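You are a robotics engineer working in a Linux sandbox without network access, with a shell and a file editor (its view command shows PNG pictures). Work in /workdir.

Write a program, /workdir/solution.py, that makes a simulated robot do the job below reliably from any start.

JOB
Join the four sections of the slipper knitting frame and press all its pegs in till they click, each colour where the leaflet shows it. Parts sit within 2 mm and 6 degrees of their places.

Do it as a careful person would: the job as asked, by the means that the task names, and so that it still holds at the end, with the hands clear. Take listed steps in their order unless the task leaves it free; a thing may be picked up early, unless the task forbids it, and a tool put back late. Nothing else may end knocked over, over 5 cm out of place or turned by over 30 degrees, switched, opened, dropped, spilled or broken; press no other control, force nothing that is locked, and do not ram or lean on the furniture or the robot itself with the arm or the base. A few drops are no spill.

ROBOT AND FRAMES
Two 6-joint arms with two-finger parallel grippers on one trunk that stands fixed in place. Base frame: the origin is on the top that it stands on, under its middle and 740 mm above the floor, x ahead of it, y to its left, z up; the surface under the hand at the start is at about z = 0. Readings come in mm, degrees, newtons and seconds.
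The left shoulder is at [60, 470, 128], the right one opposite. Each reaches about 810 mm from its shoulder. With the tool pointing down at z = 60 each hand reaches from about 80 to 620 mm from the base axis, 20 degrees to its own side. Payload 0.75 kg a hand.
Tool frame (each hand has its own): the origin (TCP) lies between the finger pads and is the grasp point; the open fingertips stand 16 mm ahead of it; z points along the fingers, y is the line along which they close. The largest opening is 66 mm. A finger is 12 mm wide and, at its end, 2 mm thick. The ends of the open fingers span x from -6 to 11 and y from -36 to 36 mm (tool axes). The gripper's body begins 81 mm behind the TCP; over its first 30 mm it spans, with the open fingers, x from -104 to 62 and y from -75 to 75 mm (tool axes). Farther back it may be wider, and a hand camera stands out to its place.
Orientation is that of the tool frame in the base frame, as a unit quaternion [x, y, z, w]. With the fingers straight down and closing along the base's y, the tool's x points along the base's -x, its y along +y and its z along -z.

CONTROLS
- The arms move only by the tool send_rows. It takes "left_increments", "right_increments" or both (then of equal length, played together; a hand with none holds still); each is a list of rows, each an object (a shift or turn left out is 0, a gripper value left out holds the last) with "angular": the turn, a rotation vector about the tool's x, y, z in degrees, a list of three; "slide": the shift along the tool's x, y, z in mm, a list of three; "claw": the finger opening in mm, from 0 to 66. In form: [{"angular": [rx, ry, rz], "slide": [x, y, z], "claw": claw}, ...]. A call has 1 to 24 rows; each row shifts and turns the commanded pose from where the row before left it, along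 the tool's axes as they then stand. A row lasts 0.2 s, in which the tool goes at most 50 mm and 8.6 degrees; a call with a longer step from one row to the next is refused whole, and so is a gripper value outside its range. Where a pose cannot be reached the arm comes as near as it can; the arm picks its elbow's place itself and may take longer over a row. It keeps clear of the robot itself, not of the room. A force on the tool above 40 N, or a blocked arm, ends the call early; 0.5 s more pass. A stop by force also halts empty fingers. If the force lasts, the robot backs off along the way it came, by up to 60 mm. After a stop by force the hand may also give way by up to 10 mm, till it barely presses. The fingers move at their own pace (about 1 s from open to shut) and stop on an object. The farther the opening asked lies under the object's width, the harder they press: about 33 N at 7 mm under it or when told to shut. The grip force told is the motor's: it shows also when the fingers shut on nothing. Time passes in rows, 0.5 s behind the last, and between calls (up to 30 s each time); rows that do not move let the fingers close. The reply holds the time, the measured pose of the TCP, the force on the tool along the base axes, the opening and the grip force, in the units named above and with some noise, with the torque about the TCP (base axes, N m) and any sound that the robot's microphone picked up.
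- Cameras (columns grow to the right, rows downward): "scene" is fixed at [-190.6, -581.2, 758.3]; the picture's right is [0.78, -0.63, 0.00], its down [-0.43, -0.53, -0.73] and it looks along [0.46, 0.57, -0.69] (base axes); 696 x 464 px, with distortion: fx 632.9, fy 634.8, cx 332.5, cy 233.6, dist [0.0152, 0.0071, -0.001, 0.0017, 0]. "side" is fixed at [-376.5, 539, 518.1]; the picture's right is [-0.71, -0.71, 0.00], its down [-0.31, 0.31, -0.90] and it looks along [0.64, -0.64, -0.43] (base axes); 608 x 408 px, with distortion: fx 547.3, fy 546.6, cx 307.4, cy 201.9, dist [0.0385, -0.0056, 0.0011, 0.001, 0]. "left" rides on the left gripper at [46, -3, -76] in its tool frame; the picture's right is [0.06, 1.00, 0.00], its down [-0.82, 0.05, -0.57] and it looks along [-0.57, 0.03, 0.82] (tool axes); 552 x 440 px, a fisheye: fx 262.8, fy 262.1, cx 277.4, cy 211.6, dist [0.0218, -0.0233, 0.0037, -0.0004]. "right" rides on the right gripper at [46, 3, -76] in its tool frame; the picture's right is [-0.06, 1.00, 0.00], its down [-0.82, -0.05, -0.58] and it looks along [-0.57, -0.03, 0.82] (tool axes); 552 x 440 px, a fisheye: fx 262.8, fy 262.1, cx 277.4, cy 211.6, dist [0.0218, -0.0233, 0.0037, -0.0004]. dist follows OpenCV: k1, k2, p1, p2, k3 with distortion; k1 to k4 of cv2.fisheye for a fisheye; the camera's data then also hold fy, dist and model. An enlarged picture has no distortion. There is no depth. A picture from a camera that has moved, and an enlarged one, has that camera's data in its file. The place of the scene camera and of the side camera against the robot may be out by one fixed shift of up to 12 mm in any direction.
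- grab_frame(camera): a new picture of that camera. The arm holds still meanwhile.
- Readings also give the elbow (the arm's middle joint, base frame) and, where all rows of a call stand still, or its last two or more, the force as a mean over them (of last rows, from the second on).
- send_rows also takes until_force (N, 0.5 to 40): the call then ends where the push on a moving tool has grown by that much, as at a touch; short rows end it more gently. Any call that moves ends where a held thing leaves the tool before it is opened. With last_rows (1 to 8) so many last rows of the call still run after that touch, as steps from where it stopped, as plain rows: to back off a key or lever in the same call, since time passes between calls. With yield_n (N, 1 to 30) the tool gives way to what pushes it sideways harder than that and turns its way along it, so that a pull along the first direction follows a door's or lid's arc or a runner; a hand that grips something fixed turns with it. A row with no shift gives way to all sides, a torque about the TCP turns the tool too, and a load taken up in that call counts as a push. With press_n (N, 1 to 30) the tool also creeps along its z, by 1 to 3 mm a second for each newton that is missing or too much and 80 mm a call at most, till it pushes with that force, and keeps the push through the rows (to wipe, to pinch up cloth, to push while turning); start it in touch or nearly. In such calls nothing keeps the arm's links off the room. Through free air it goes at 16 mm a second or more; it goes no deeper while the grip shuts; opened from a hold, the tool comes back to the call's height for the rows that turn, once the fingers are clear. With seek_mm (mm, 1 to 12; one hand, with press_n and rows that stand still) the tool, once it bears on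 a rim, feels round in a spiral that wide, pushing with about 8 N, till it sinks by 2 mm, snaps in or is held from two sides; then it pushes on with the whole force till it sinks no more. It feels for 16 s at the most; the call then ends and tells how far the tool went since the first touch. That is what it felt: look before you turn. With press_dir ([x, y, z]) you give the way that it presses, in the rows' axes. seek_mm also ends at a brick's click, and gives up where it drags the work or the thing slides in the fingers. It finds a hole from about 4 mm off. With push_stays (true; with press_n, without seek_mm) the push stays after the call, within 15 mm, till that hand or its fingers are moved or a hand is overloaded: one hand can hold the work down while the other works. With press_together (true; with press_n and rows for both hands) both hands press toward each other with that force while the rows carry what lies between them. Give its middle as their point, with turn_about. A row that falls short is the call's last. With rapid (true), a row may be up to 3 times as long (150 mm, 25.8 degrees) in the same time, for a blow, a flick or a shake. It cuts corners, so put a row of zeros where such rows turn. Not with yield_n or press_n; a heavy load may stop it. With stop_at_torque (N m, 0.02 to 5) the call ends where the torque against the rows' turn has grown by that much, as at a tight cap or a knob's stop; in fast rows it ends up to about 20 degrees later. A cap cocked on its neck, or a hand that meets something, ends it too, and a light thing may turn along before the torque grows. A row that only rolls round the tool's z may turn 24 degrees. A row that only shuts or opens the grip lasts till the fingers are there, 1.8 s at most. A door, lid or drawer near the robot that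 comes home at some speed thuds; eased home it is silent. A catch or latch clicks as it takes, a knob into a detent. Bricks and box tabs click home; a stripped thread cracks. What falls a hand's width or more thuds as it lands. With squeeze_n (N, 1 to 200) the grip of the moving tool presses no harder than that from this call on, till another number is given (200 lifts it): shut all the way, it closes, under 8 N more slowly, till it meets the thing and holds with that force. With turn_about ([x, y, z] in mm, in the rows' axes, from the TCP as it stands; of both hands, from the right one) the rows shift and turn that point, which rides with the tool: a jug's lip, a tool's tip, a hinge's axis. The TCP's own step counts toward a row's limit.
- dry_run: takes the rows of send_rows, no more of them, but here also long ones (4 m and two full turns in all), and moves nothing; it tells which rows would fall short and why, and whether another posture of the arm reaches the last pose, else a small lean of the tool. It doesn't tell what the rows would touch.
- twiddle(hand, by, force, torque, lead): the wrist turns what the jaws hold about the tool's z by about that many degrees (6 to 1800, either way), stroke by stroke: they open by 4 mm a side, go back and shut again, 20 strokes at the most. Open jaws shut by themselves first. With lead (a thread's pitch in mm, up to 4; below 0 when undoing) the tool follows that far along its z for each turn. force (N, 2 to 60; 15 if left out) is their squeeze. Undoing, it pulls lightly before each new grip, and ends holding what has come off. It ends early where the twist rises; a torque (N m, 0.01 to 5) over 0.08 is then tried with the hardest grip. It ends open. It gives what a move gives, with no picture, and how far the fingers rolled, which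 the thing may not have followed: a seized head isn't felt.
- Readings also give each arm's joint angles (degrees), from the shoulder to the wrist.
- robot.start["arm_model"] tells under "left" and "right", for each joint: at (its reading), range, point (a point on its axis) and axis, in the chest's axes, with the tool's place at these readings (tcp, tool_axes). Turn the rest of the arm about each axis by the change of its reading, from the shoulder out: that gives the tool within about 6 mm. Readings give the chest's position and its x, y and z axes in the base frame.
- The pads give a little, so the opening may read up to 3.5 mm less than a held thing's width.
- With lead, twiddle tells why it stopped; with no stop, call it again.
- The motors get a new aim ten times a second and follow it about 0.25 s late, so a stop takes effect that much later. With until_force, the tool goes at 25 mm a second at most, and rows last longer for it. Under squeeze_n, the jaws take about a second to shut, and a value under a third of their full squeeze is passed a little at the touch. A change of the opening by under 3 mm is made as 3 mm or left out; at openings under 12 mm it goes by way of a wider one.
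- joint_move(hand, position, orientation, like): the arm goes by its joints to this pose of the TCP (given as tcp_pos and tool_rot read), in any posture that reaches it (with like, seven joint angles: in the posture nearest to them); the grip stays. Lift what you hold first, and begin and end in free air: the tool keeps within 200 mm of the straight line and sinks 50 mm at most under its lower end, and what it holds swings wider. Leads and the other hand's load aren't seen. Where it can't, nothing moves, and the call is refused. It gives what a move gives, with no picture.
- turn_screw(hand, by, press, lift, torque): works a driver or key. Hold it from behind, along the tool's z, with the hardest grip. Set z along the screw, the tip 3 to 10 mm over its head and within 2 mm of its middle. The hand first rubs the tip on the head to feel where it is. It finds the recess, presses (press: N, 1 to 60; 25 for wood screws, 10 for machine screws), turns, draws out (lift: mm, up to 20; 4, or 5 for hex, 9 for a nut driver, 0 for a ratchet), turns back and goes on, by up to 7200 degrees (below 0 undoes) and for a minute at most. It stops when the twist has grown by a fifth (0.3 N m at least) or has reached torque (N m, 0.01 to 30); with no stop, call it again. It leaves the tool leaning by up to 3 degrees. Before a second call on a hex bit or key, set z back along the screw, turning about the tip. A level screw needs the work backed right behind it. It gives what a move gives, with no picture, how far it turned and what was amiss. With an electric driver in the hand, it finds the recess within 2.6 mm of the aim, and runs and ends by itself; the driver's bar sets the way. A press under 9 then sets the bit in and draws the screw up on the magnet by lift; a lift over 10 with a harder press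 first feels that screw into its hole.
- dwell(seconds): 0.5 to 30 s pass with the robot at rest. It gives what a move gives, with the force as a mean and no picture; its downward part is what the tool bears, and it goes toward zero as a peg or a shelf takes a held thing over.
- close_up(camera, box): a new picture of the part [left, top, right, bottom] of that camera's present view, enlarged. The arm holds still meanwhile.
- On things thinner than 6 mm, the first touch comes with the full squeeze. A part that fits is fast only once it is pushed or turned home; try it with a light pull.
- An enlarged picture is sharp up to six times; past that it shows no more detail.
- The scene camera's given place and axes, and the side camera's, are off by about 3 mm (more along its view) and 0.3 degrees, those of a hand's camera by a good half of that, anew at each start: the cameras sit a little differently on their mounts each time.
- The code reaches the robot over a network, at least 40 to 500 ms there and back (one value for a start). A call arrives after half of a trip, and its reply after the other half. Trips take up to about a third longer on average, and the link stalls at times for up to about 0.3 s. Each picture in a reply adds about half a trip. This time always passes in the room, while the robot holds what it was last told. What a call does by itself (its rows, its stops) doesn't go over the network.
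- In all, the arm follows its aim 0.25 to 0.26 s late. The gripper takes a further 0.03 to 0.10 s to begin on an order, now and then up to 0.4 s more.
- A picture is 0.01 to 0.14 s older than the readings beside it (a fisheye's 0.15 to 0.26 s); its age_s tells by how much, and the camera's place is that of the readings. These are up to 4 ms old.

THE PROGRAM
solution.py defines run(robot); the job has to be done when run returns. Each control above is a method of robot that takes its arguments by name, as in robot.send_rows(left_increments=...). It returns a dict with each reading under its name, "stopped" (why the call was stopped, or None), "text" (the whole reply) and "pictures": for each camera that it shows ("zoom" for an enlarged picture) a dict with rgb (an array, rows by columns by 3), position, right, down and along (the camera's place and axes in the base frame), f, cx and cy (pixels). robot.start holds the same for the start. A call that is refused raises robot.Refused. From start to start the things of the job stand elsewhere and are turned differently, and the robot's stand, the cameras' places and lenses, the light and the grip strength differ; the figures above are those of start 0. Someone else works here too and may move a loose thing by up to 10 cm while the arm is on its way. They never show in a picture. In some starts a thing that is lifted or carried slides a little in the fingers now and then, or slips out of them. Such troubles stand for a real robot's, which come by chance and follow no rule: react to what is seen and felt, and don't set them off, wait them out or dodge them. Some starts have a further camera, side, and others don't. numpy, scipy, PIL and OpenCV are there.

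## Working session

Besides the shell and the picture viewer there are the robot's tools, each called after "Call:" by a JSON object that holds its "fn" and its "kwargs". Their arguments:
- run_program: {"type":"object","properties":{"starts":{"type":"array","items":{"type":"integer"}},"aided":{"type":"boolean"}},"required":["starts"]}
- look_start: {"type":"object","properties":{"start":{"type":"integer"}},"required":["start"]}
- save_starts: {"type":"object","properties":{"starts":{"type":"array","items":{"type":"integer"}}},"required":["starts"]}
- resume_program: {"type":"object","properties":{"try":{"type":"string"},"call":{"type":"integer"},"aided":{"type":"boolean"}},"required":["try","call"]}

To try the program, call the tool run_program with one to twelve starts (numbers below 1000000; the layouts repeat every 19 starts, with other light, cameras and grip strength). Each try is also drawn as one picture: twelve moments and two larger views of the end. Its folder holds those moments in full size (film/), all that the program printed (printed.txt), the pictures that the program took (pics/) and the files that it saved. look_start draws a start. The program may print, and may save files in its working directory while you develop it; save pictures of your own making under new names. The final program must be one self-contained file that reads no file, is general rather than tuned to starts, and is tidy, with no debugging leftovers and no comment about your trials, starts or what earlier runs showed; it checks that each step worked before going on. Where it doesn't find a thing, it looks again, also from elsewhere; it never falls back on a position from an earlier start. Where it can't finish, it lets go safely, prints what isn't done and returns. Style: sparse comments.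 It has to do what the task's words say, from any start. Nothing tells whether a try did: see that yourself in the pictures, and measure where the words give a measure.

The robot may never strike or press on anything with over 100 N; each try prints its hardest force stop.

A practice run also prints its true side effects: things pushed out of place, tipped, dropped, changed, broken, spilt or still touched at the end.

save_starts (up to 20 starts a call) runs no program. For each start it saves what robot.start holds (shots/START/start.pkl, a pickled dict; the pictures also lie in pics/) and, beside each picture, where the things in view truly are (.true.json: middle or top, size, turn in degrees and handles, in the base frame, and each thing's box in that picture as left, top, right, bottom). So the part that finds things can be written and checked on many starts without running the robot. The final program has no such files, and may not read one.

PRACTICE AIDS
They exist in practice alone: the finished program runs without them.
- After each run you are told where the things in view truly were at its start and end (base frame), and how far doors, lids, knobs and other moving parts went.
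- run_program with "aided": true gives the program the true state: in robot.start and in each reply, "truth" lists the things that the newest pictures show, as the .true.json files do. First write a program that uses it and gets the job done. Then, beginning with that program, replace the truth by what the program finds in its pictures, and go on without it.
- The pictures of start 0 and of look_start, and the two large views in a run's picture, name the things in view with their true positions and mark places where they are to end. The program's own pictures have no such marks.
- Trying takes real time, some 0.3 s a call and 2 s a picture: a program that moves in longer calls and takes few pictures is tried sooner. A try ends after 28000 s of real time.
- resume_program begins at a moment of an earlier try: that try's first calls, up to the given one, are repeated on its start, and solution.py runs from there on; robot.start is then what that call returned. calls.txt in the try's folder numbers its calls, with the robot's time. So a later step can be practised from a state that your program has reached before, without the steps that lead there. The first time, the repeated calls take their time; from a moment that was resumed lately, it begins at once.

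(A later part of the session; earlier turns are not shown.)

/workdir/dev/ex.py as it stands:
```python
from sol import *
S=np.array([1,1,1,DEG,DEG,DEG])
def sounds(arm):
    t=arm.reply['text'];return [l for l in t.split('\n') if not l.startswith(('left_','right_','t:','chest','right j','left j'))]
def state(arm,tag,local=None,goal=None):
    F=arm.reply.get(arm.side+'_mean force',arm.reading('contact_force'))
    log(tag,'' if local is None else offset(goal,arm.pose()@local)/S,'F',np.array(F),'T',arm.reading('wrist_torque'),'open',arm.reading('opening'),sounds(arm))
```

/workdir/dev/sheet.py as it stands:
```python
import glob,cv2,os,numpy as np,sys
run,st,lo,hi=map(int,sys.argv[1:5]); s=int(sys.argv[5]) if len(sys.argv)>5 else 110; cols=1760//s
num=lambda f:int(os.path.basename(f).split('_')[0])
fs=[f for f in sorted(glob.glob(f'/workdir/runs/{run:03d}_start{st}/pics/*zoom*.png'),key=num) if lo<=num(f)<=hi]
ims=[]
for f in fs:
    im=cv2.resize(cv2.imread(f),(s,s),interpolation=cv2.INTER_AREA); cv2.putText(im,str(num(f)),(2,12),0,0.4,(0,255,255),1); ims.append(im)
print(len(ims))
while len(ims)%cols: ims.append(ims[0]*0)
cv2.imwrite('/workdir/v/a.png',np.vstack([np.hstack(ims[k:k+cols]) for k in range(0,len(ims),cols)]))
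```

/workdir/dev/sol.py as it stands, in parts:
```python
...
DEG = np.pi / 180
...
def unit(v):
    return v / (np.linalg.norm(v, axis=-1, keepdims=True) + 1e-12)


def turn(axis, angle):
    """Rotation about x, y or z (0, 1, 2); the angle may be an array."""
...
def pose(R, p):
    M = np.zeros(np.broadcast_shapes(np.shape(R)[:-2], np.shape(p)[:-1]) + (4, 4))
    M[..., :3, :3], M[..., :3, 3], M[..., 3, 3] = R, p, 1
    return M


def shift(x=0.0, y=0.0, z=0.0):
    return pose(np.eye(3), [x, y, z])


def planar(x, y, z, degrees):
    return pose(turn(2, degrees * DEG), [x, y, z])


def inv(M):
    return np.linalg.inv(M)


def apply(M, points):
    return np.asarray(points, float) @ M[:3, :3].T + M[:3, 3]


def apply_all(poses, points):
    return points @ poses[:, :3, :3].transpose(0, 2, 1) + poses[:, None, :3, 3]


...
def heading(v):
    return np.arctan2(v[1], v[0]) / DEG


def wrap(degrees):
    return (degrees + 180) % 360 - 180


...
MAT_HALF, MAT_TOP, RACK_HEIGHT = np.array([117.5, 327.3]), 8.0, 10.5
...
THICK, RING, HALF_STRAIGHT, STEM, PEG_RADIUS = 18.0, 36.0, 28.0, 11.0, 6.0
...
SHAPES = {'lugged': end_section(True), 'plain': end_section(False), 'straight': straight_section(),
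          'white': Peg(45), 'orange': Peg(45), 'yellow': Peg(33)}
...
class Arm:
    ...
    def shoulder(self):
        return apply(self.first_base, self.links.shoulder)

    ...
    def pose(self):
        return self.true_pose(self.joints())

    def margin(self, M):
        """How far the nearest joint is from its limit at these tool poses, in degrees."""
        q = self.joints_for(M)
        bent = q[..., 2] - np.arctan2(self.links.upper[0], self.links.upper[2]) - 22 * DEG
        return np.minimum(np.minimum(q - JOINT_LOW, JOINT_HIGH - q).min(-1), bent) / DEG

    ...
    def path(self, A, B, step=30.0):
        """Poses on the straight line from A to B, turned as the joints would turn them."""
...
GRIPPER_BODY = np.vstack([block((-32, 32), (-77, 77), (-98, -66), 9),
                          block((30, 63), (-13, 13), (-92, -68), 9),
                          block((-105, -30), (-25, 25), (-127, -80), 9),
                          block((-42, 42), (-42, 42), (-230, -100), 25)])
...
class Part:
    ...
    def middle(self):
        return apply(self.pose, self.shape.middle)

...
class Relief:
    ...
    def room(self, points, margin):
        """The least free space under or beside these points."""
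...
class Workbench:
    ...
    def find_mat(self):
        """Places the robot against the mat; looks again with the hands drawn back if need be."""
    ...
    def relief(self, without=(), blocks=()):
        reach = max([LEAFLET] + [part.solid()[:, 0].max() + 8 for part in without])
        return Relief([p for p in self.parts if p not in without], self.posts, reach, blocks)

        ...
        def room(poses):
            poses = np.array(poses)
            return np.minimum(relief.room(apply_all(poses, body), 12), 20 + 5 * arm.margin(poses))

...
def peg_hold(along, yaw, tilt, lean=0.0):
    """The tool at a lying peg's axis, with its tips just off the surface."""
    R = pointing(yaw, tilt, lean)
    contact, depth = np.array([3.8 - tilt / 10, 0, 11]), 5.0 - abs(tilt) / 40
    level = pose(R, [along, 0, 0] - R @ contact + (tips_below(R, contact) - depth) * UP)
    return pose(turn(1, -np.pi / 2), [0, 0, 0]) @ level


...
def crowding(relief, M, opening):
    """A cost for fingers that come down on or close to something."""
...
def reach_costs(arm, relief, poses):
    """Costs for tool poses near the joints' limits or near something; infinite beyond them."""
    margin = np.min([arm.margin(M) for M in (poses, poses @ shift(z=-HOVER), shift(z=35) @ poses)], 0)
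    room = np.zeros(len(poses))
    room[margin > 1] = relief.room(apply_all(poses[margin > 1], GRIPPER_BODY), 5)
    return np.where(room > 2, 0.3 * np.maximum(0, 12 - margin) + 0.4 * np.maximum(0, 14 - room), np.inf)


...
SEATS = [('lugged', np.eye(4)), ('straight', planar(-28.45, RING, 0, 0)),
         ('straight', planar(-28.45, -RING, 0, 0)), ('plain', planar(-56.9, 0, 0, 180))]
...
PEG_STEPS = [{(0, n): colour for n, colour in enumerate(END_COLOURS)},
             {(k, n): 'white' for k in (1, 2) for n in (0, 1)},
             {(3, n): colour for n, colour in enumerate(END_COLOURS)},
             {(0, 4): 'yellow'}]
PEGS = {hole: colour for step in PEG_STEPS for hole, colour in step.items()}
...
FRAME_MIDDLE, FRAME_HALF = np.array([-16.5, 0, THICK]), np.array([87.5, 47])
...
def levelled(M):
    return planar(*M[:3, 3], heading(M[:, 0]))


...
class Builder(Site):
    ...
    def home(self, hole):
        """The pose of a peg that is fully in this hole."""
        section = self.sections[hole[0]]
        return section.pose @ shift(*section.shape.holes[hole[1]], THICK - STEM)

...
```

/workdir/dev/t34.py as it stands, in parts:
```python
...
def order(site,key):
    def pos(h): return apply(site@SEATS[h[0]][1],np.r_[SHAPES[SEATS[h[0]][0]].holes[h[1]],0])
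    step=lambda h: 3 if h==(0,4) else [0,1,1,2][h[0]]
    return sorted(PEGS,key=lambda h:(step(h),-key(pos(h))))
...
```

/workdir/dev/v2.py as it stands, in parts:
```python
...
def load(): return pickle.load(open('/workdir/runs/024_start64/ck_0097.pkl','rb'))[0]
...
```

View /workdir/v/a.png

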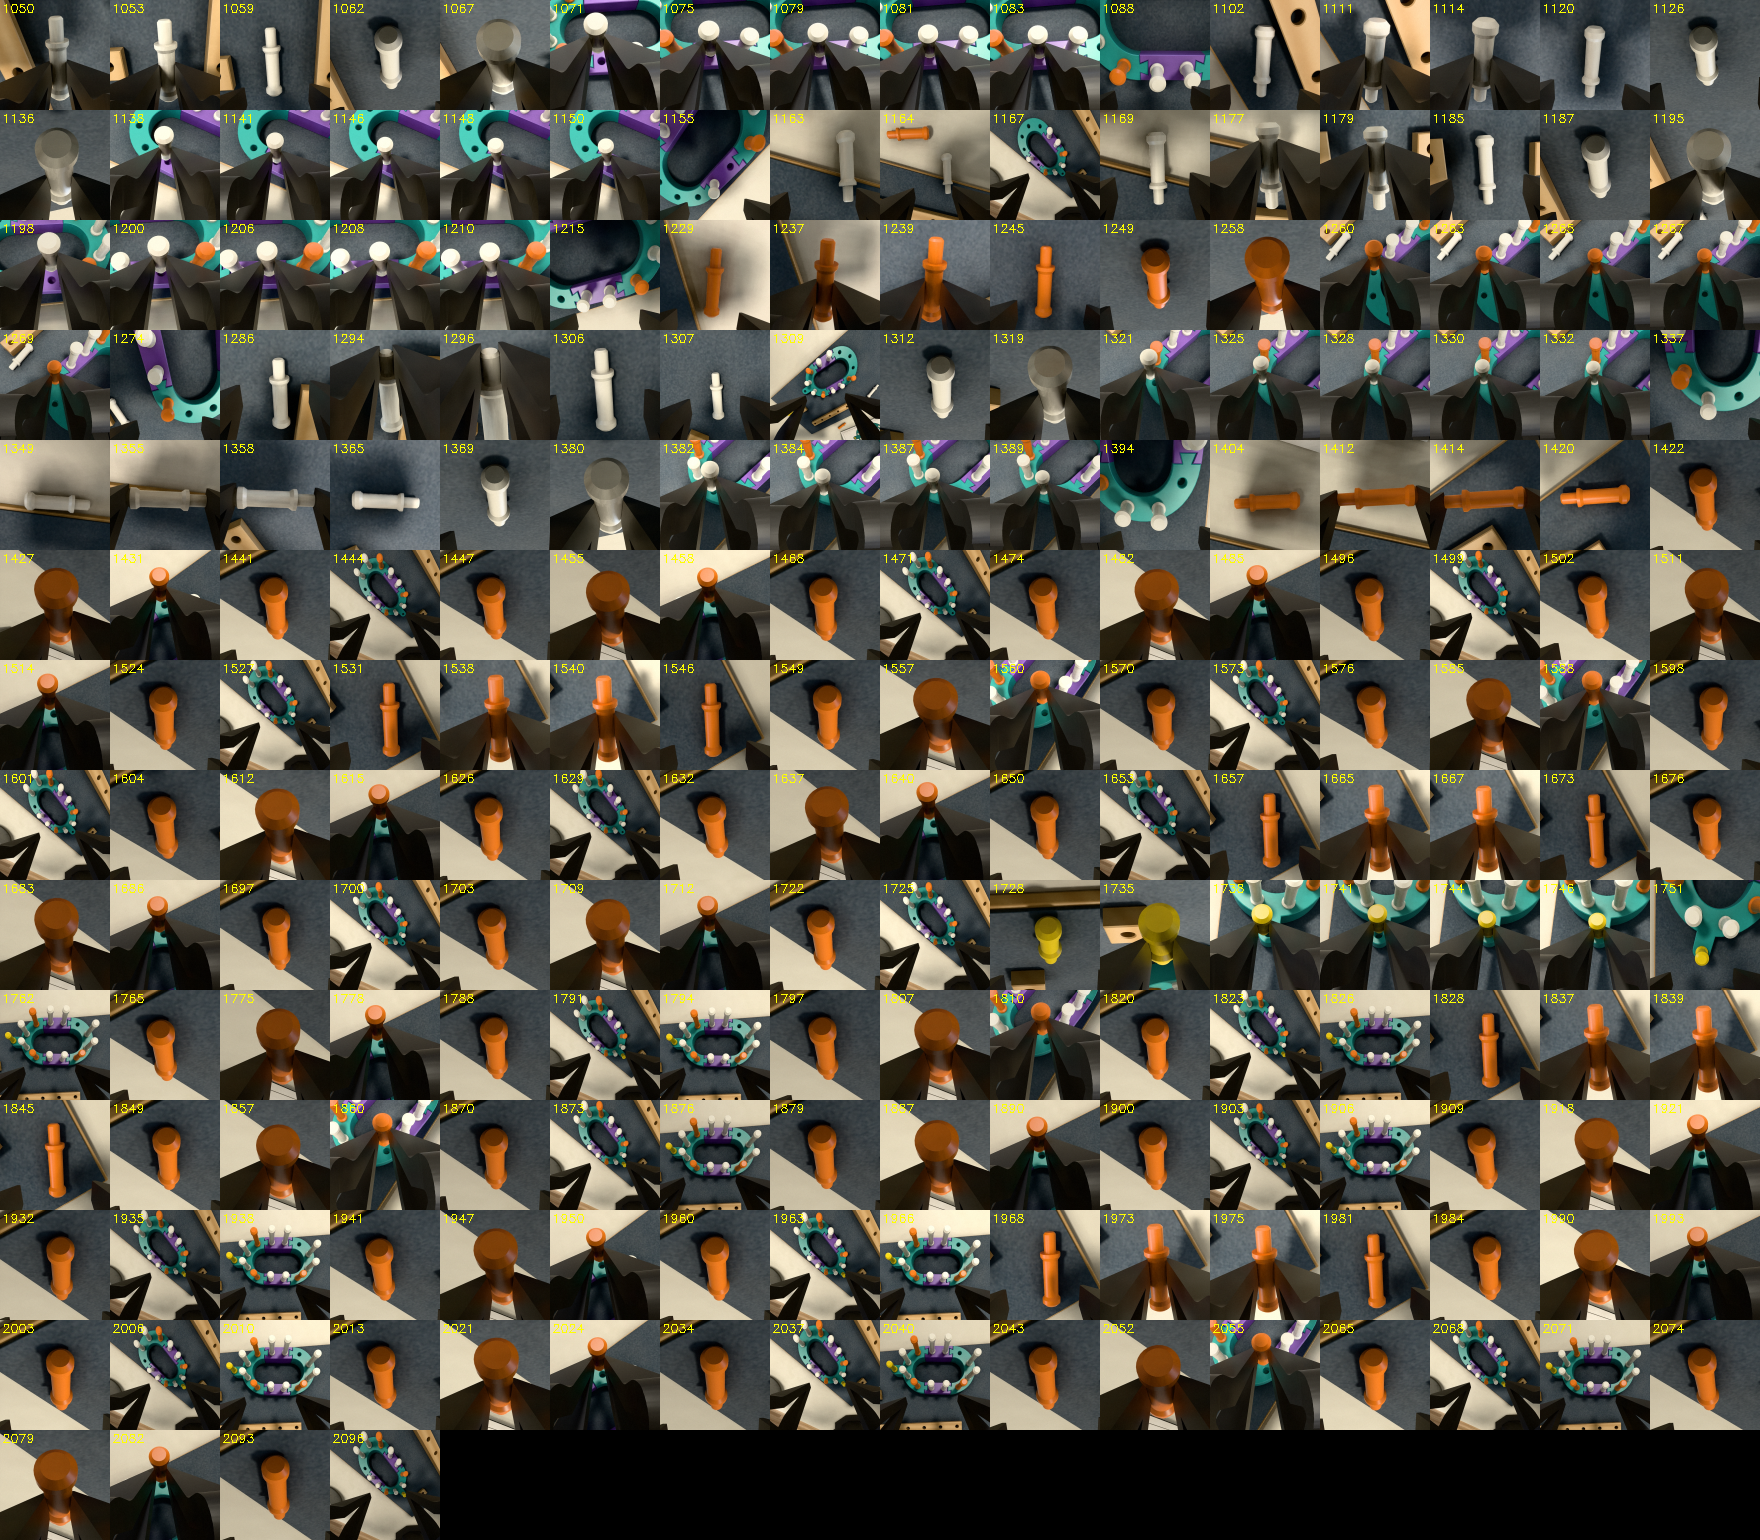

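```bash
cd /workdir && python dev/sheet.py 27 71 95 800 125
```

```text
172
```

View /workdir/v/a.png

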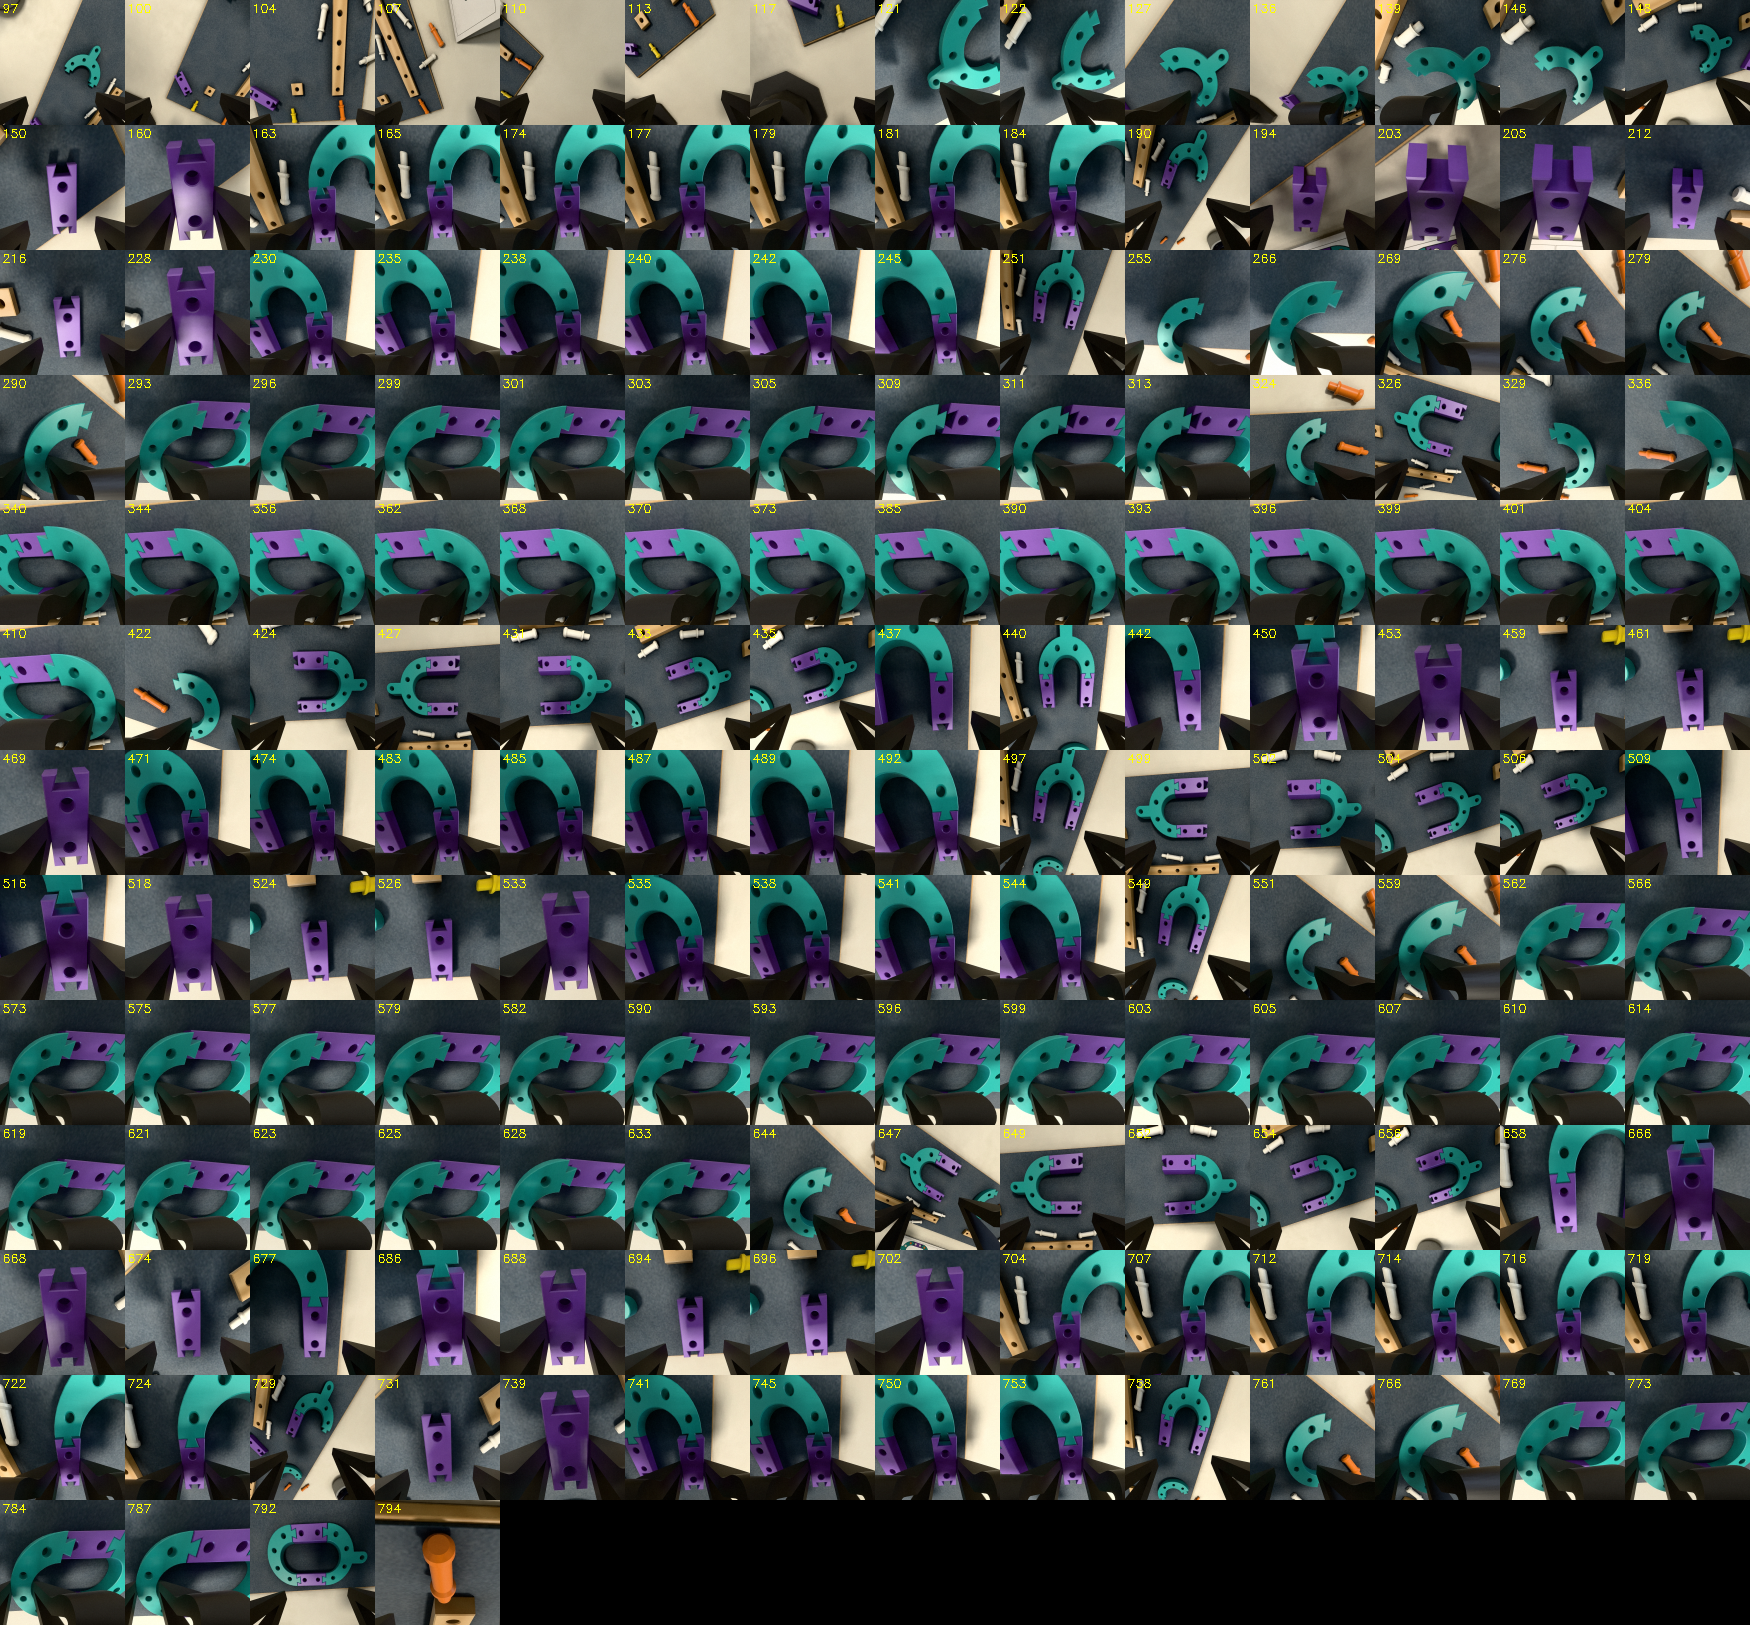

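```bash
cd /workdir && ls shots | tr '\n' ' '; sed -n 1,110p src/b_shapes.py
```

```text
0 1 10 11 12 13 14 15 16 17 18 19 2 20 21 22 23 3 35 4 5 6 7 8 9 

# ---------------------------------------------------------------- the kit's shapes

MAT_HALF, MAT_TOP, RACK_HEIGHT = np.array([117.5, 327.3]), 8.0, 10.5
RACKS = [(62.2, 165, 11.3, 106.3, 6), (62.2, -165, 11.3, 106.3, 6), (-20, -255, 11.3, 11.3, 1)]
LEAFLET = 165.0
THICK, RING, HALF_STRAIGHT, STEM, PEG_RADIUS = 18.0, 36.0, 28.0, 11.0, 6.0


def arc(radius, first, last, count, x=0.0):
    t = np.linspace(first, last, count) * DEG
    return list(zip(x + radius * np.cos(t), radius * np.sin(t)))


def box(a, b):
    return np.array([(a, -b), (a, b), (-a, b), (-a, -b)], float)


def at_height(xy, z):
    return np.c_[xy, np.zeros(len(xy)) + z]


def along_polygon(corners, step):
    """Evenly spread points of a counter-clockwise polygon, with tangents and outward normals."""
    sides = np.roll(corners, -1, 0) - corners
    counts = np.maximum(1, np.round(np.linalg.norm(sides, axis=1) / step)).astype(int)
    points = [a + d * (np.arange(n)[:, None] + 0.5) / n for a, d, n in zip(corners, sides, counts)]
    tangents = np.repeat(unit(sides), counts, 0)
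    return np.vstack(points), tangents, tangents[:, ::-1] * [1, -1]


def circles(centres, radius, z, count):
    u = np.array(arc(1, 0, 360, count + 1)[:-1])
    points = (np.reshape(centres, (-1, 1, 2)) + radius * u).reshape(-1, 2)
    return at_height(points, z), at_height(np.tile(u[:, ::-1] * [1, -1], (len(centres), 1)), 0)


class Section:
    """A flat piece with chamfered edges and holes; its origin lies in its underside."""
    chamfer, hole_radius = 0.4, 3.74

    def __init__(self, corners, holes):
        self.corners, self.holes = np.array(corners, float), np.array(holes, float)
        self.rim, self.tangents, self.normals = along_polygon(self.corners, 1.2)
        self.low = self.corners.min(0) - 1
        inside = np.zeros((4 * (self.corners.max(0) - self.low + 1)[::-1]).astype(int), np.uint8)
        cv2.fillPoly(inside, [np.round(64 * (self.corners - self.low)).astype(np.int32)], 1, shift=4)
        self.inside = cv2.erode(inside, np.ones((3, 3)))
        self.middle = np.r_[np.argwhere(inside).mean(0)[::-1] / 4 + self.low, THICK / 2]
        self.solid = np.vstack([at_height(self.rim, 0), at_height(self.rim, THICK)])
        self.pieces = [self.solid[np.linalg.norm(self.solid[:, :2] - seed, axis=1) < 16]
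                       for seed in (self.rim - 10 * self.normals)[::10]]

    def covers(self, xy):
        cell = np.round(4 * (xy - self.low)).astype(int)
        cell = np.clip(cell, 0, np.array(self.inside.shape[::-1]) - 1)
        return self.inside[cell[..., 1], cell[..., 0]] > 0

    def hides(self, points, eye):
        rays = eye - points
        k = (np.linspace(0.5, THICK - 0.7, 12) - points[:, 2:]) / rays[:, 2:]
        crossings = points[:, None, :2] + k[..., None] * rays[:, None, :2]
        return ((k > 0) & (k < 1) & self.covers(crossings)).any(1)

    def contour(self, eye):
        c = self.chamfer
        facing = ((eye[:2] - self.rim) * self.normals).sum(1)
        inset = np.where(facing > 0, c / 2, np.where(-facing > eye[2] - THICK, c, 0))
        top = at_height(self.rim - self.normals * inset[:, None], THICK - c + inset)
        inset = np.where(facing > eye[2], c, 0)
        bottom = at_height(self.rim - self.normals * inset[:, None], c - inset)
        holes, round_holes = circles(self.holes, self.hole_radius, THICK - c, 16)
        tangents = at_height(self.tangents, 0)
        weights = np.r_[np.where(facing > 0, 0.3, 1), (facing > 0) & ~self.hides(bottom, eye),
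                        np.ones(len(holes))]
        return np.vstack([top, bottom, holes]), np.vstack([tangents, tangents, round_holes]), weights


def straight_section():
    half = [(28, -11.1), (28, -4.5), (20.87, -7.15), (20.87, 7.15), (28, 4.5), (28, 11.1)]
    return Section(half + [(-x, -y) for x, y in half], [(13.04, 0), (-13.04, 0)])


def end_section(lug):
    """Half a ring round the origin on the side of +x; its tenons point along -x."""
    def tenon(y):
        return [(0, y + 3.75), (-7.0, y + 6.4), (-7.0, y - 6.4), (0, y - 3.75)]
    outer, holes = arc(47, -90, 90, 70), arc(36.09, -67.44, 67.44, 4)
    if lug:
        outer = arc(47, -90, -11, 30) + arc(8.98, -90, 90, 16, 61.92) + arc(47, 11, 90, 30)
        holes.append((62.04, 0))
    return Section(outer + tenon(RING) + arc(24.87, 90, -90, 40) + tenon(-RING), holes)


class Peg:
    """A turned peg along z, with its origin at the tip of the stem."""

    def __init__(self, length):
        self.length = n = length
        self.profile = np.array([(0, 0), (2.4, 0), (3.52, 1.17), (3.52, 11), (6, 11.01),
                                 (6, 13.1), (4.6, 15.15), (4.6, n - 7), (6, n - 5),
                                 (6, n - 2), (4, n), (0, n + 1e-6)])
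        self.sides = np.diff(self.profile, axis=0)
        self.normals = unit(self.sides[:, ::-1] * [1, -1])
        self.middle = np.array([0, 0, (n + 5) / 2])
        self.solid = np.vstack([circles([(0, 0)], self.radius(z), z, 12)[0]
                                for z in np.linspace(0.01, n - 0.01, 30)])
        self.pieces = [self.solid[k:k + 72] for k in range(0, 360, 60)]
```

```bash
cd /workdir && cat > dev/v3.py <<'E'
import sys,pickle,time,copy,os; sys.path.insert(0,'/workdir/dev')
from ex import *
class R:
    def __init__(s,n): s.start=pickle.load(open(f'/workdir/shots/{n}/start.pkl','rb'))
def getjob(n):
    f=f'/tmp/job{n}.pkl'
    if os.path.exists(f): return pickle.load(open(f,'rb'))
    job=Builder(R(n)); job.find_mat(); pickle.dump(job,open(f,'wb')); return job
def frame(job,site):
    job.site=site; job.sections=[Part(k,site@M) for k,M in SEATS]
    pegs={h:Part(c,job.home(h)) for h,c in PEGS.items()}
    return pegs
if __name__=='__main__':
    job=getjob(14); arm=job.main=job.arms[1]; base=arm.first_base; print(base[:3,3],heading(base[:,0]))
    site=base@planar(215,-174,0,-94)@shift(x=-SHAPES['lugged'].middle[0]); site[2,3]=MAT_TOP; print(site[:3,3],heading(site[:,0]))
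    pegs=frame(job,site)
    np.set_printoptions(precision=0,linewidth=250)
    for h in PEGS:
        job.parts=job.sections+[p for k,p in pegs.items() if k!=h]; relief=job.relief()
        held=inv(peg_hold(26.8 if h!=(0,4) else 22.5,180,-45))
        spins=pose(turn(2,np.arange(0,360,15)*DEG),np.zeros(3))
        poses=shift(z=5)@levelled(job.home(h))@spins@inv(held)
        inward=unit((apply(site,FRAME_MIDDLE)-job.home(h)[:3,3])[:2])
        ang=wrap(np.array([heading(M[:,2]) for M in poses])-heading(np.r_[inward,0])); o=np.argsort(ang); poses=poses[o]
        print(h,job.home(h)[:2,3]); print('  ang  ',*[f'{a:4.0f}' for a in ang[o]])
        print('  marg ',*[f'{a:4.0f}' for a in arm.margin(poses)])
        print('  room ',*[f'{a:4.0f}' for a in relief.room(apply_all(poses,GRIPPER_BODY),5)])
        print('  crowd',*[f'{sum(crowding(relief,M,o) for o in (9,17,25)):4.0f}' for M in poses])
E
python dev/v3.py
```

```text
[-277.42   -2.21   -0.08] 0.265747860697148
[ -59.87 -148.53    8.  ] -93.73422241679476
(0, 0) [ -94. -160.]
  ang   -177 -162 -147 -132 -117 -102  -87  -72  -57  -42  -27  -12    3   18   33   48   63   78   93  108  123  138  153  168
  marg    17   14   14   15   19   24   31   38   47   40   31   23   13   -1  -25    4   18   26   34   43   44   36   28   22
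  room     0   -6   -6    0   13   10  -10  -10    7   31   31   31   31   31   23   23   23   23   18   23   12   12   12   12
  crowd   78  111  111   74   78  111  111   74    4    0    0    0    4   30   66  111  111  111   41  111  111  111   66   31
(0, 1) [ -76. -181.]
  ang   -180 -165 -150 -135 -120 -105  -90  -75  -60  -45  -30  -15    0   15   30   45   60   75   90  105  120  135  150  165
  marg    16   18   21   27   34   41   44   35   26   19   10   -4   -6    9   18   26   34   43   42   34   27   22   18   16
  room   -17  -17  -11   12   13   16   31   31   31   31   31   31   23   23   23   23   23   12   12   12   12   12   12   -6
  crowd   68  111  111  111   41  111  111  111   68   32    4   17   19    4   32   68  111  111  111   43  111  111  111   68
(0, 2) [ -48. -183.]
  ang   -165 -150 -135 -120 -105  -90  -75  -60  -45  -30  -15   -0   15   30   45   60   75   90  105  120  135  150  165  180
  marg    28   35   43   43   34   26   19    5  -16   -2   12   22   30   39   48   39   31   25   19   15   14   14   17   22
  room    -6   13   13   18   31   31   31   31   23   23   23   23   23   12   12   18   23   23   12   12   12  -11  -17  -17
  crowd   66  111  111  111   45  111  111  111   47   12    0   22    7    0   37   71  111  111  111   41  111  111  111   47
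(0, 3) [ -28. -165.]
  ang   -168 -153 -138 -123 -108  -93  -78  -63  -48  -33  -18   -3   12   27   42   57   72   87  102  117  132  147  162  177
  marg    43   48   39   29   16    3  -26   -2   12   25   36   45   45   37   28   21   15   11   10   10   14   19   26   34
  room    13   13   18   24   30   23   23   23   23   23   23   13   13   23   23   23   23   13   13   13    0   -6   -6    0
  crowd   37   67  111  111  111   41  111  111  111   67   12    4    0    0    0   12   74  111  111   86   74  111  111   78
(1, 0) [ -23. -136.]
  ang   -178 -163 -148 -133 -118 -103  -88  -73  -58  -43  -28  -13    2   17   32   47   62   77   92  107  122  137  152  167
  marg    41   29   17    3  -13   -4   10   23   35   46   42   36   27   19   12    7    4    5    9   15   22   31   39   45
  room    13   13   13   18   19   23   23   23   13   13   18   23   23   23   23   23   23   18   13   13   13   13   13   13
  crowd   12    4   74  111  111   78   74  111  111   78   30    0    4   40   77  111  111  111   41  111  111  111   77   41
(1, 1) [ -21. -109.]
  ang   -170 -155 -140 -125 -110  -95  -80  -65  -50  -35  -20   -5   10   25   40   55   70   85  100  115  130  145  160  175
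  marg     4   -9   -6    8   21   33   45   40   34   25   16    8    2   -1   -0    3   10   18   28   35   41   42   30   18
  room    13   13   13   13   13   13   13   23   23   23   23   23   23   23   23   23   23   18   18   13   13   13   13   13
  crowd  111  111  111   41  111  111  111   67   37    4    3   40   78  111  111   74   78  111  111   74    4    4   40   70
(2, 0) [ -95. -131.]
  ang   -167 -152 -137 -122 -107  -92  -77  -62  -47  -32  -17   -2   13   28   43   58   73   88  103  118  133  148  163  178
  marg    27   20   14   10    9   11   14   20   27   36   45   46   37   26   14   -0  -39    1   15   27   38   47   44   35
  room    13   13   13   13   13   13   18   14  -30  -27  -22   20   28   31   31   31   23   23   23   13   13   13   13   13
  crowd   40   71  111  111  111   41  111  111  111   71   37    4    0   30   78  111  111   74   78  111  111   74    4    4
(2, 1) [ -93. -105.]
  ang   -175 -160 -145 -130 -115 -100  -85  -70  -55  -40  -25  -10    5   20   35   50   65   80   95  110  125  140  155  170
  marg    47   41   34   25   17   10    6    4    6   10   16   24   33   41   47   38   26   14    0  -42   -1   13   26   37
  room    13   13   13   13   13   18   18   23   23   19   10  -19  -39  -41   -3   11   28   31   31   19   13   13   13   13
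  crowd   78   40    4   12   74  111  111   78   74  111  111   78   40    3    4   41   77  111  111  111   41  111  111  111
(3, 0) [-22. -80.]
  ang   -178 -163 -148 -133 -118 -103  -88  -73  -58  -43  -28  -13    2   17   32   47   62   77   92  107  122  137  152  167
  marg    -9   -9    5   19   32   43   37   31   24   13    4   -4   -9   -9   -4    4   13   24   31   37   43   32   19    5
  room    -5  -17  -11   13   13   13   19   23   23   23   23   23   23   23   23   23   23   23   16   17   12   13   13    1
  crowd  111  111   74   78  111  111   49    4    0    0    0    4   37   66  111  111  111   41  111  111  111   66   37   78
(3, 1) [-40. -59.]
  ang   -169 -154 -139 -124 -109  -94  -79  -64  -49  -34  -19   -4   11   26   41   56   71   86  101  116  131  146  161  176
  marg     2   16   29   42   37   30   24   13    3   -7  -16  -22  -11   -2    9   20   27   34   40   35   22    8   -6  -12
  room   -17  -11   12   13   13   23   23   23   23   13   13   23   23   23   23   23    3   -8  -10   17   13   13   -5  -17
  crowd  111  111  111   41  111  111  111   68   12    4    0    0    4   32   66  111  111  111   41  111  111  111   66   66
(3, 2) [-68. -58.]
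  ang   -176 -161 -146 -131 -116 -101  -86  -71  -56  -41  -26  -11    4   19   34   49   64   79   94  109  124  139  154  169
  marg    13   26   39   39   33   27   17    7   -2   -9  -12   -8   -1    8   18   27   34   40   38   25   11   -3  -34   -1
  room   -17   -5   13   13   13   13   19   23   23   23   23   23   23   23   17  -17  -33  -38    2   17   13   12  -11  -17
  crowd   65   66  111  111  111   41  111  111  111   66   12    0    0    0    0   12   67  111  111  111   41  111  111  111
(3, 3) [-89. -76.]
  ang   -167 -152 -137 -122 -107  -92  -77  -62  -47  -32  -17   -2   13   28   43   58   73   88  103  118  133  148  163  178
  marg    37   43   37   32   22   13    5   -0   -3   -1    4   12   20   30   37   42   39   27   14   -0  -35   -2   12   25
  room     1   13   13   13   13   23   23   23   23   23   23    4   -1  -38  -40  -31    3    9   30   13   13  -11  -17   -5
  crowd   78   37   71  111  111  111   41  111  111  111   68   12    4    0    0    0   12   74  111  111   78   74  111  111
(0, 4) [ -64. -210.]
  ang   -165 -150 -135 -120 -105  -90  -75  -60  -45  -30  -15   -0   15   30   45   60   75   90  105  120  135  150  165  180
  marg    26   31   38   45   37   28   20   13    7  -17   -0   10   16   24   33   41   41   34   28   23   20   19   19   22
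  room   -34   -4    8    8   27   27   27   27   25   19   19   27   27   19   19    8    8    8    8    8    8   -4  -34  -34
  crowd  111  108  111  111   78   37    0    0    0    0    0    0    0    0    0    0    0   37   78  111  111  108  111  111
```

```bash
cd /workdir && sed -n 40,100p src/a_geo.py && cat > dev/v4.py <<'E'
from v3 import *
def peg_tools():
    hold, tools = peg_hold(26.8, 180, -45), []
    for k, n in PEGS:
        kind, seat = SEATS[k]
        x, y, z = apply(seat, np.r_[SHAPES[kind].holes[n], THICK - STEM + 5])
        inward = heading([np.clip(x, SEATS[3][1][0, 3], 0) - x, -y]) - heading(hold[:, 2])
        tools.append([planar(x, y, z, inward + aside) @ hold for aside in (-15, 0, 15)])
    return np.array(tools)
T=peg_tools()
for n in map(int,sys.argv[1:]):
    job=getjob(n); relief=job.relief(); print('layout',n,job.arms[0].first_base[:2,3])
    t=time.time()
    for arm in job.arms:
      ys=[y for y in range(-225,226,20) if (y-arm.first_base[1,3])*np.sign(arm.shoulder[1])>40]
      print('   y',*[f'{y:4d}' for y in ys])
      for x in (-58,-42,-26,-10):
        row=[]
        for y in ys:
            site = planar(x, y, MAT_TOP, 90 * np.sign(arm.shoulder[1])) @ shift(x=-FRAME_MIDDLE[0])
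            c=reach_costs(arm,relief,site@T.reshape(-1,4,4)).reshape(-1,3).min(1).clip(0,15)
            row.append(c.sum())
        print(f'{x:4d}',*[f'{c:4.0f}' for c in row])
    print(time.time()-t)
E
cd dev; python v4.py 14 0 7 8 11
```

```text
def rotvec(R):
    v = np.array([R[2, 1] - R[1, 2], R[0, 2] - R[2, 0], R[1, 0] - R[0, 1]]) / 2
    angle = np.arctan2(np.linalg.norm(v), (np.trace(R) - 1) / 2)
    return unit(v) * angle if angle < 3 else cv2.Rodrigues(np.ascontiguousarray(R))[0].ravel()


def pose(R, p):
    M = np.zeros(np.broadcast_shapes(np.shape(R)[:-2], np.shape(p)[:-1]) + (4, 4))
    M[..., :3, :3], M[..., :3, 3], M[..., 3, 3] = R, p, 1
    return M


def shift(x=0.0, y=0.0, z=0.0):
    return pose(np.eye(3), [x, y, z])


def planar(x, y, z, degrees):
    return pose(turn(2, degrees * DEG), [x, y, z])


def inv(M):
    return np.linalg.inv(M)


def apply(M, points):
    return np.asarray(points, float) @ M[:3, :3].T + M[:3, 3]


def apply_all(poses, points):
    return points @ poses[:, :3, :3].transpose(0, 2, 1) + poses[:, None, :3, 3]


def nudge(M, x):
    return M @ pose(rotation(x[3:6]), x[:3])


def offset(A, B):
    """The nudge that takes A to B."""
    D = inv(A) @ B
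    return np.r_[D[:3, 3], rotvec(D[:3, :3])]


def heading(v):
    return np.arctan2(v[1], v[0]) / DEG


def wrap(degrees):
    return (degrees + 180) % 360 - 180


def pointing(yaw, tilt=0.0, lean=0.0):
    """Tool pointing down; its camera is on the side away from yaw, and rises with tilt."""
    return turn(2, yaw * DEG) @ np.diag([-1.0, 1, -1]) @ turn(0, lean * DEG) @ turn(1, tilt * DEG)


def grid(*axes):
    return [a.ravel() for a in np.meshgrid(*axes, indexing='ij')]


def jacobian(function, x, step):
layout 14 [-277.42   -2.21]
   y   55   75   95  115  135  155  175  195  215
 -58  105  105   79   42   34   32   22   21   30
 -42   80   55   63   49   34   33   19   17   17
 -26   70   53   55   54   51   40   25   24   24
 -10   84   77   76   65   76   64   60   60   60
   y -225 -205 -185 -165 -145 -125 -105  -85  -65  -45
 -58   18   31   21   32   33   39   66  105  106  106
 -42   19   17   17   32   34   37   62   53   92  106
 -26   24   24   25   40   41   53   56   53   70  100
 -10   61   60   60   62   75   65   76   77   81   95
0.31283068656921387
layout 0 [-288.8     9.46]
   y   55   75   95  115  135  155  175  195  215
 -58  105   93   67   64   36   33   32   17   18
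 -42   82   63   48   62   48   33   33   17   17
 -26   73   55   52   52   52   51   28   25   24
 -10   93   78   76   76   62   61   60   60   60
   y -225 -205 -185 -165 -145 -125 -105  -85  -65  -45
 -58   10   20   17   20   33   35   38   66   70   95
 -42    5   17   17   20   33   35   49   51   50   67
 -26   13   24   24   25   50   51   42   52   54   73
 -10   60   60   60   60   60   61   63   76   78   82
0.27085208892822266
layout 7 [-308.63  -98.03]
   y  -45  -25   -5   15   35   55   75   95  115  135  155  175  195  215
 -58   66   50   49   49   35   33   20   17   17    5    7   14   30   33
 -42   65   47   47   35   46   23   18   17   17    5    5    8   20   31
 -26   57   52   51   39   36   35   35   25   25   24   12   12   23   23
 -10   77   77   76   76   61   61   61   60   60   60   49   49   49   48
   y -225 -205 -185 -165 -145
 -58   47   61   47   52   81
 -42   36   46   46   48   79
 -26   37   51   52   56   70
 -10   61   75   75   76   77
0.2600212097167969
layout 8 [-228.87  -45.7 ]
   y   -5   15   35   55   75   95  115  135  155  175  195  215
 -58  107   94   78   77   65   62   61   62   57   34   35   46
 -42   97   92   80   79   65   51   52   52   35   34   35   46
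 -26   99   98   98   88   71   56   44   41   37   26   40   51
 -10  136  136  124  109   84   77   77   66   67   63   50   57
   y -225 -205 -185 -165 -145 -125 -105
 -58   62   61   63   65   77   78   94
 -42   52   53   52   65   78   79   92
 -26   42   44   56   71   87   98   98
 -10   67   77   77   84  109  135  135
0.2735555171966553
layout 11 [-277.55  -20.94]
   y   35   55   75   95  115  135  155  175  195  215
 -58  105  105   80   42   34   33   22   20   30   18
 -42   81   55   63   49   35   33   20   17   17    6
 -26   71   54   55   54   52   40   26   25   24   12
 -10   84   77   77   65   76   64   60   60   60   61
   y -225 -205 -185 -165 -145 -125 -105  -85  -65
 -58   30   21   32   33   38   66   95  105  106
 -42   17   17   32   33   36   62   54   80  106
 -26   24   25   40   41   53   56   53   69   88
 -10   60   60   62   75   65   76   77   79   95
0.24826264381408691
```

```bash
cd /workdir && cat > dev/v5.py <<'E'
from v3 import *
from itertools import permutations
H=list(PEGS); spins=pose(turn(2,np.arange(0,360,10)*DEG),np.zeros(3))
def tables():
    job=getjob(0); site=planar(-42,0,MAT_TOP,90); pegs=frame(job,site); T=[];C=np.zeros((13,13,36));F=[]
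    for i,h in enumerate(H):
        poses=shift(z=5)@levelled(job.home(h))@spins@peg_hold(26.8 if h!=(0,4) else 22.5,180,-45)
        T.append(inv(site)@poses); inward=unit((apply(site,FRAME_MIDDLE)-job.home(h)[:3,3])[:2]); F.append(unit(poses[:,:2,2])@inward)
        for j,g in enumerate(H):
            if j!=i and np.linalg.norm(pegs[g].middle-pegs[h].middle)<80:
                job.parts=job.sections+[pegs[g]]; relief=job.relief()
                C[i,j]=[sum(crowding(relief,M,o) for o in (9,17,25)) for M in poses]
    return np.array(T),C,np.array(F)
if not os.path.exists('/tmp/tab.pkl'): pickle.dump(tables(),open('/tmp/tab.pkl','wb'))
T,C,F=pickle.load(open('/tmp/tab.pkl','rb'))
def evaluate(job,arm,site,relief):
    Rc=reach_costs(arm,relief,site@T.reshape(-1,4,4)).reshape(13,36)+np.where(F<-0.3,np.inf,0)
    def cost(i,present): return min(99,(Rc[i]+(C[i,present].max(0) if present else 0)).min())
    now=best=0; done=[]
    for step in PEG_STEPS:
        idx=[H.index(h) for h in step]
        f=lambda order:max(cost(i,done+list(order[:k])) for k,i in enumerate(order))
        now=max(now,f(sorted(idx,key=lambda i:-(site@T[i])[:,0,3].mean())))
        best=max(best,min(f(o) for o in permutations(idx))); done+=idx
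    return now,best
if __name__=='__main__':
  for n in map(int,sys.argv[1:]):
    job=getjob(n); job.parts=[]; relief=job.relief(); print('layout',n,job.arms[0].first_base[:2,3])
    for arm in job.arms:
      ys=[y for y in range(-225,226,20) if (y-arm.first_base[1,3])*np.sign(arm.shoulder[1])>70]
      print('   y',*[f'{y:5d}' for y in ys])
      for x in (-58,-42,-26,-10):
        row=[evaluate(job,arm,planar(x, y, MAT_TOP, 90 * np.sign(arm.shoulder[1])) @ shift(x=-FRAME_MIDDLE[0]),relief) for y in ys]
        print(f'{x:4d}',*[f'{a:2.0f}/{b:2.0f}' for a,b in row])
E
cd dev; python v5.py 14 0 7 8
```

```text
layout 14 [-277.42   -2.21]
   y    75    95   115   135   155   175   195   215
 -58 99/99 99/ 3 78/ 2  8/ 2  3/ 1  0/ 0  0/ 0  0/ 0
 -42  5/ 5  5/ 5  5/ 2  4/ 2  1/ 0  0/ 0  0/ 0  0/ 0
 -26  3/ 3  3/ 3  4/ 3  4/ 2  1/ 1  0/ 0  0/ 0  0/ 0
 -10 35/35 35/35 35/35  3/ 2  1/ 1  0/ 0  0/ 0  0/ 0
   y  -225  -205  -185  -165  -145  -125  -105   -85
 -58  0/ 0  0/ 0  0/ 0  0/ 0  7/ 1 76/ 2 99/ 3 99/99
 -42  0/ 0  0/ 0  0/ 0  0/ 0  4/ 1  4/ 1  8/ 4  4/ 4
 -26  0/ 0  0/ 0  0/ 0  1/ 1  4/ 2  4/ 3  3/ 3  3/ 3
 -10  0/ 0  0/ 0  0/ 0  1/ 1  2/ 2 16/16 16/16 16/16
layout 0 [-288.8     9.46]
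   y    95   115   135   155   175   195   215
 -58 39/39 10/ 3  6/ 2  4/ 1  0/ 0  0/ 0  0/ 0
 -42  1/ 0  3/ 3  4/ 1  4/ 0  0/ 0  0/ 0  0/ 0
 -26  3/ 3  3/ 3  3/ 3  2/ 2  1/ 1  0/ 0  0/ 0
 -10 35/35 35/35 35/35  2/ 2  1/ 1  0/ 0  0/ 0
   y  -225  -205  -185  -165  -145  -125  -105   -85   -65
 -58  0/ 0  0/ 0  0/ 0  0/ 0  3/ 1  4/ 2  8/ 3 38/38 99/99
 -42  0/ 0  0/ 0  0/ 0  0/ 0  1/ 1  4/ 0  5/ 2  1/ 1  1/ 0
 -26  0/ 0  0/ 0  0/ 0  0/ 0  1/ 1  4/ 2  3/ 3  3/ 3  3/ 3
 -10  0/ 0  0/ 0  0/ 0  0/ 0  1/ 1  3/ 3 16/16 16/16 16/16
layout 7 [-308.63  -98.03]
   y   -25    -5    15    35    55    75    95   115   135   155   175   195   215
 -58  1/ 1  0/ 0  4/ 2  4/ 0  1/ 0  0/ 0  0/ 0  0/ 0  0/ 0  0/ 0  0/ 0  1/ 0  8/ 0
 -42  0/ 0  0/ 0  0/ 0  2/ 0  0/ 0  0/ 0  0/ 0  0/ 0  0/ 0  0/ 0  0/ 0  0/ 0  4/ 0
 -26  4/ 4  3/ 3  3/ 3  3/ 3  1/ 1  0/ 0  0/ 0  0/ 0  0/ 0  0/ 0  0/ 0  0/ 0  0/ 0
 -10 35/35 35/35 35/35  3/ 3  2/ 2  1/ 1  0/ 0  0/ 0  0/ 0  0/ 0  0/ 0  0/ 0  0/ 0
   y  -225  -205  -185
 -58  4/ 1  3/ 3  1/ 0
 -42  1/ 1  0/ 0  0/ 0
 -26  3/ 3  4/ 4  4/ 4
 -10 16/16 16/16 16/16
layout 8 [-228.87  -45.7 ]
   y    35    55    75    95   115   135   155   175   195   215
 -58 99/72 99/14 99/ 4 77/ 0 74/ 0 34/ 0  3/ 0  0/ 0  0/ 0  0/ 0
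 -42 99/68 99/12 99/ 4 78/ 0 41/ 0  6/ 0  0/ 0  0/ 0  0/ 0  0/ 0
 -26 99/99 99/ 7 99/ 3 75/ 2 34/ 2  2/ 0  0/ 0  0/ 0  0/ 0  0/ 0
 -10 99/99 99/35 77/ 3  8/ 2  1/ 1  0/ 0  0/ 0  0/ 0  0/ 0  0/ 0
   y  -225  -205  -185  -165  -145  -125
 -58 34/ 1 74/ 1 77/ 1 99/ 5 99/33 99/76
 -42  7/ 1 41/ 1 78/ 1 99/ 4 99/31 99/75
 -26  2/ 1 35/ 2 75/ 2 99/ 3 99/ 7 99/34
 -10  0/ 0  2/ 1  8/ 2 77/ 3 99/16 99/99
```

```bash
cd /workdir && python dev/sheet.py 27 70 330 1300 100; cp v/a.png v/b.png; python dev/sheet.py 27 75 300 1100 100
```

```text
220
155
```

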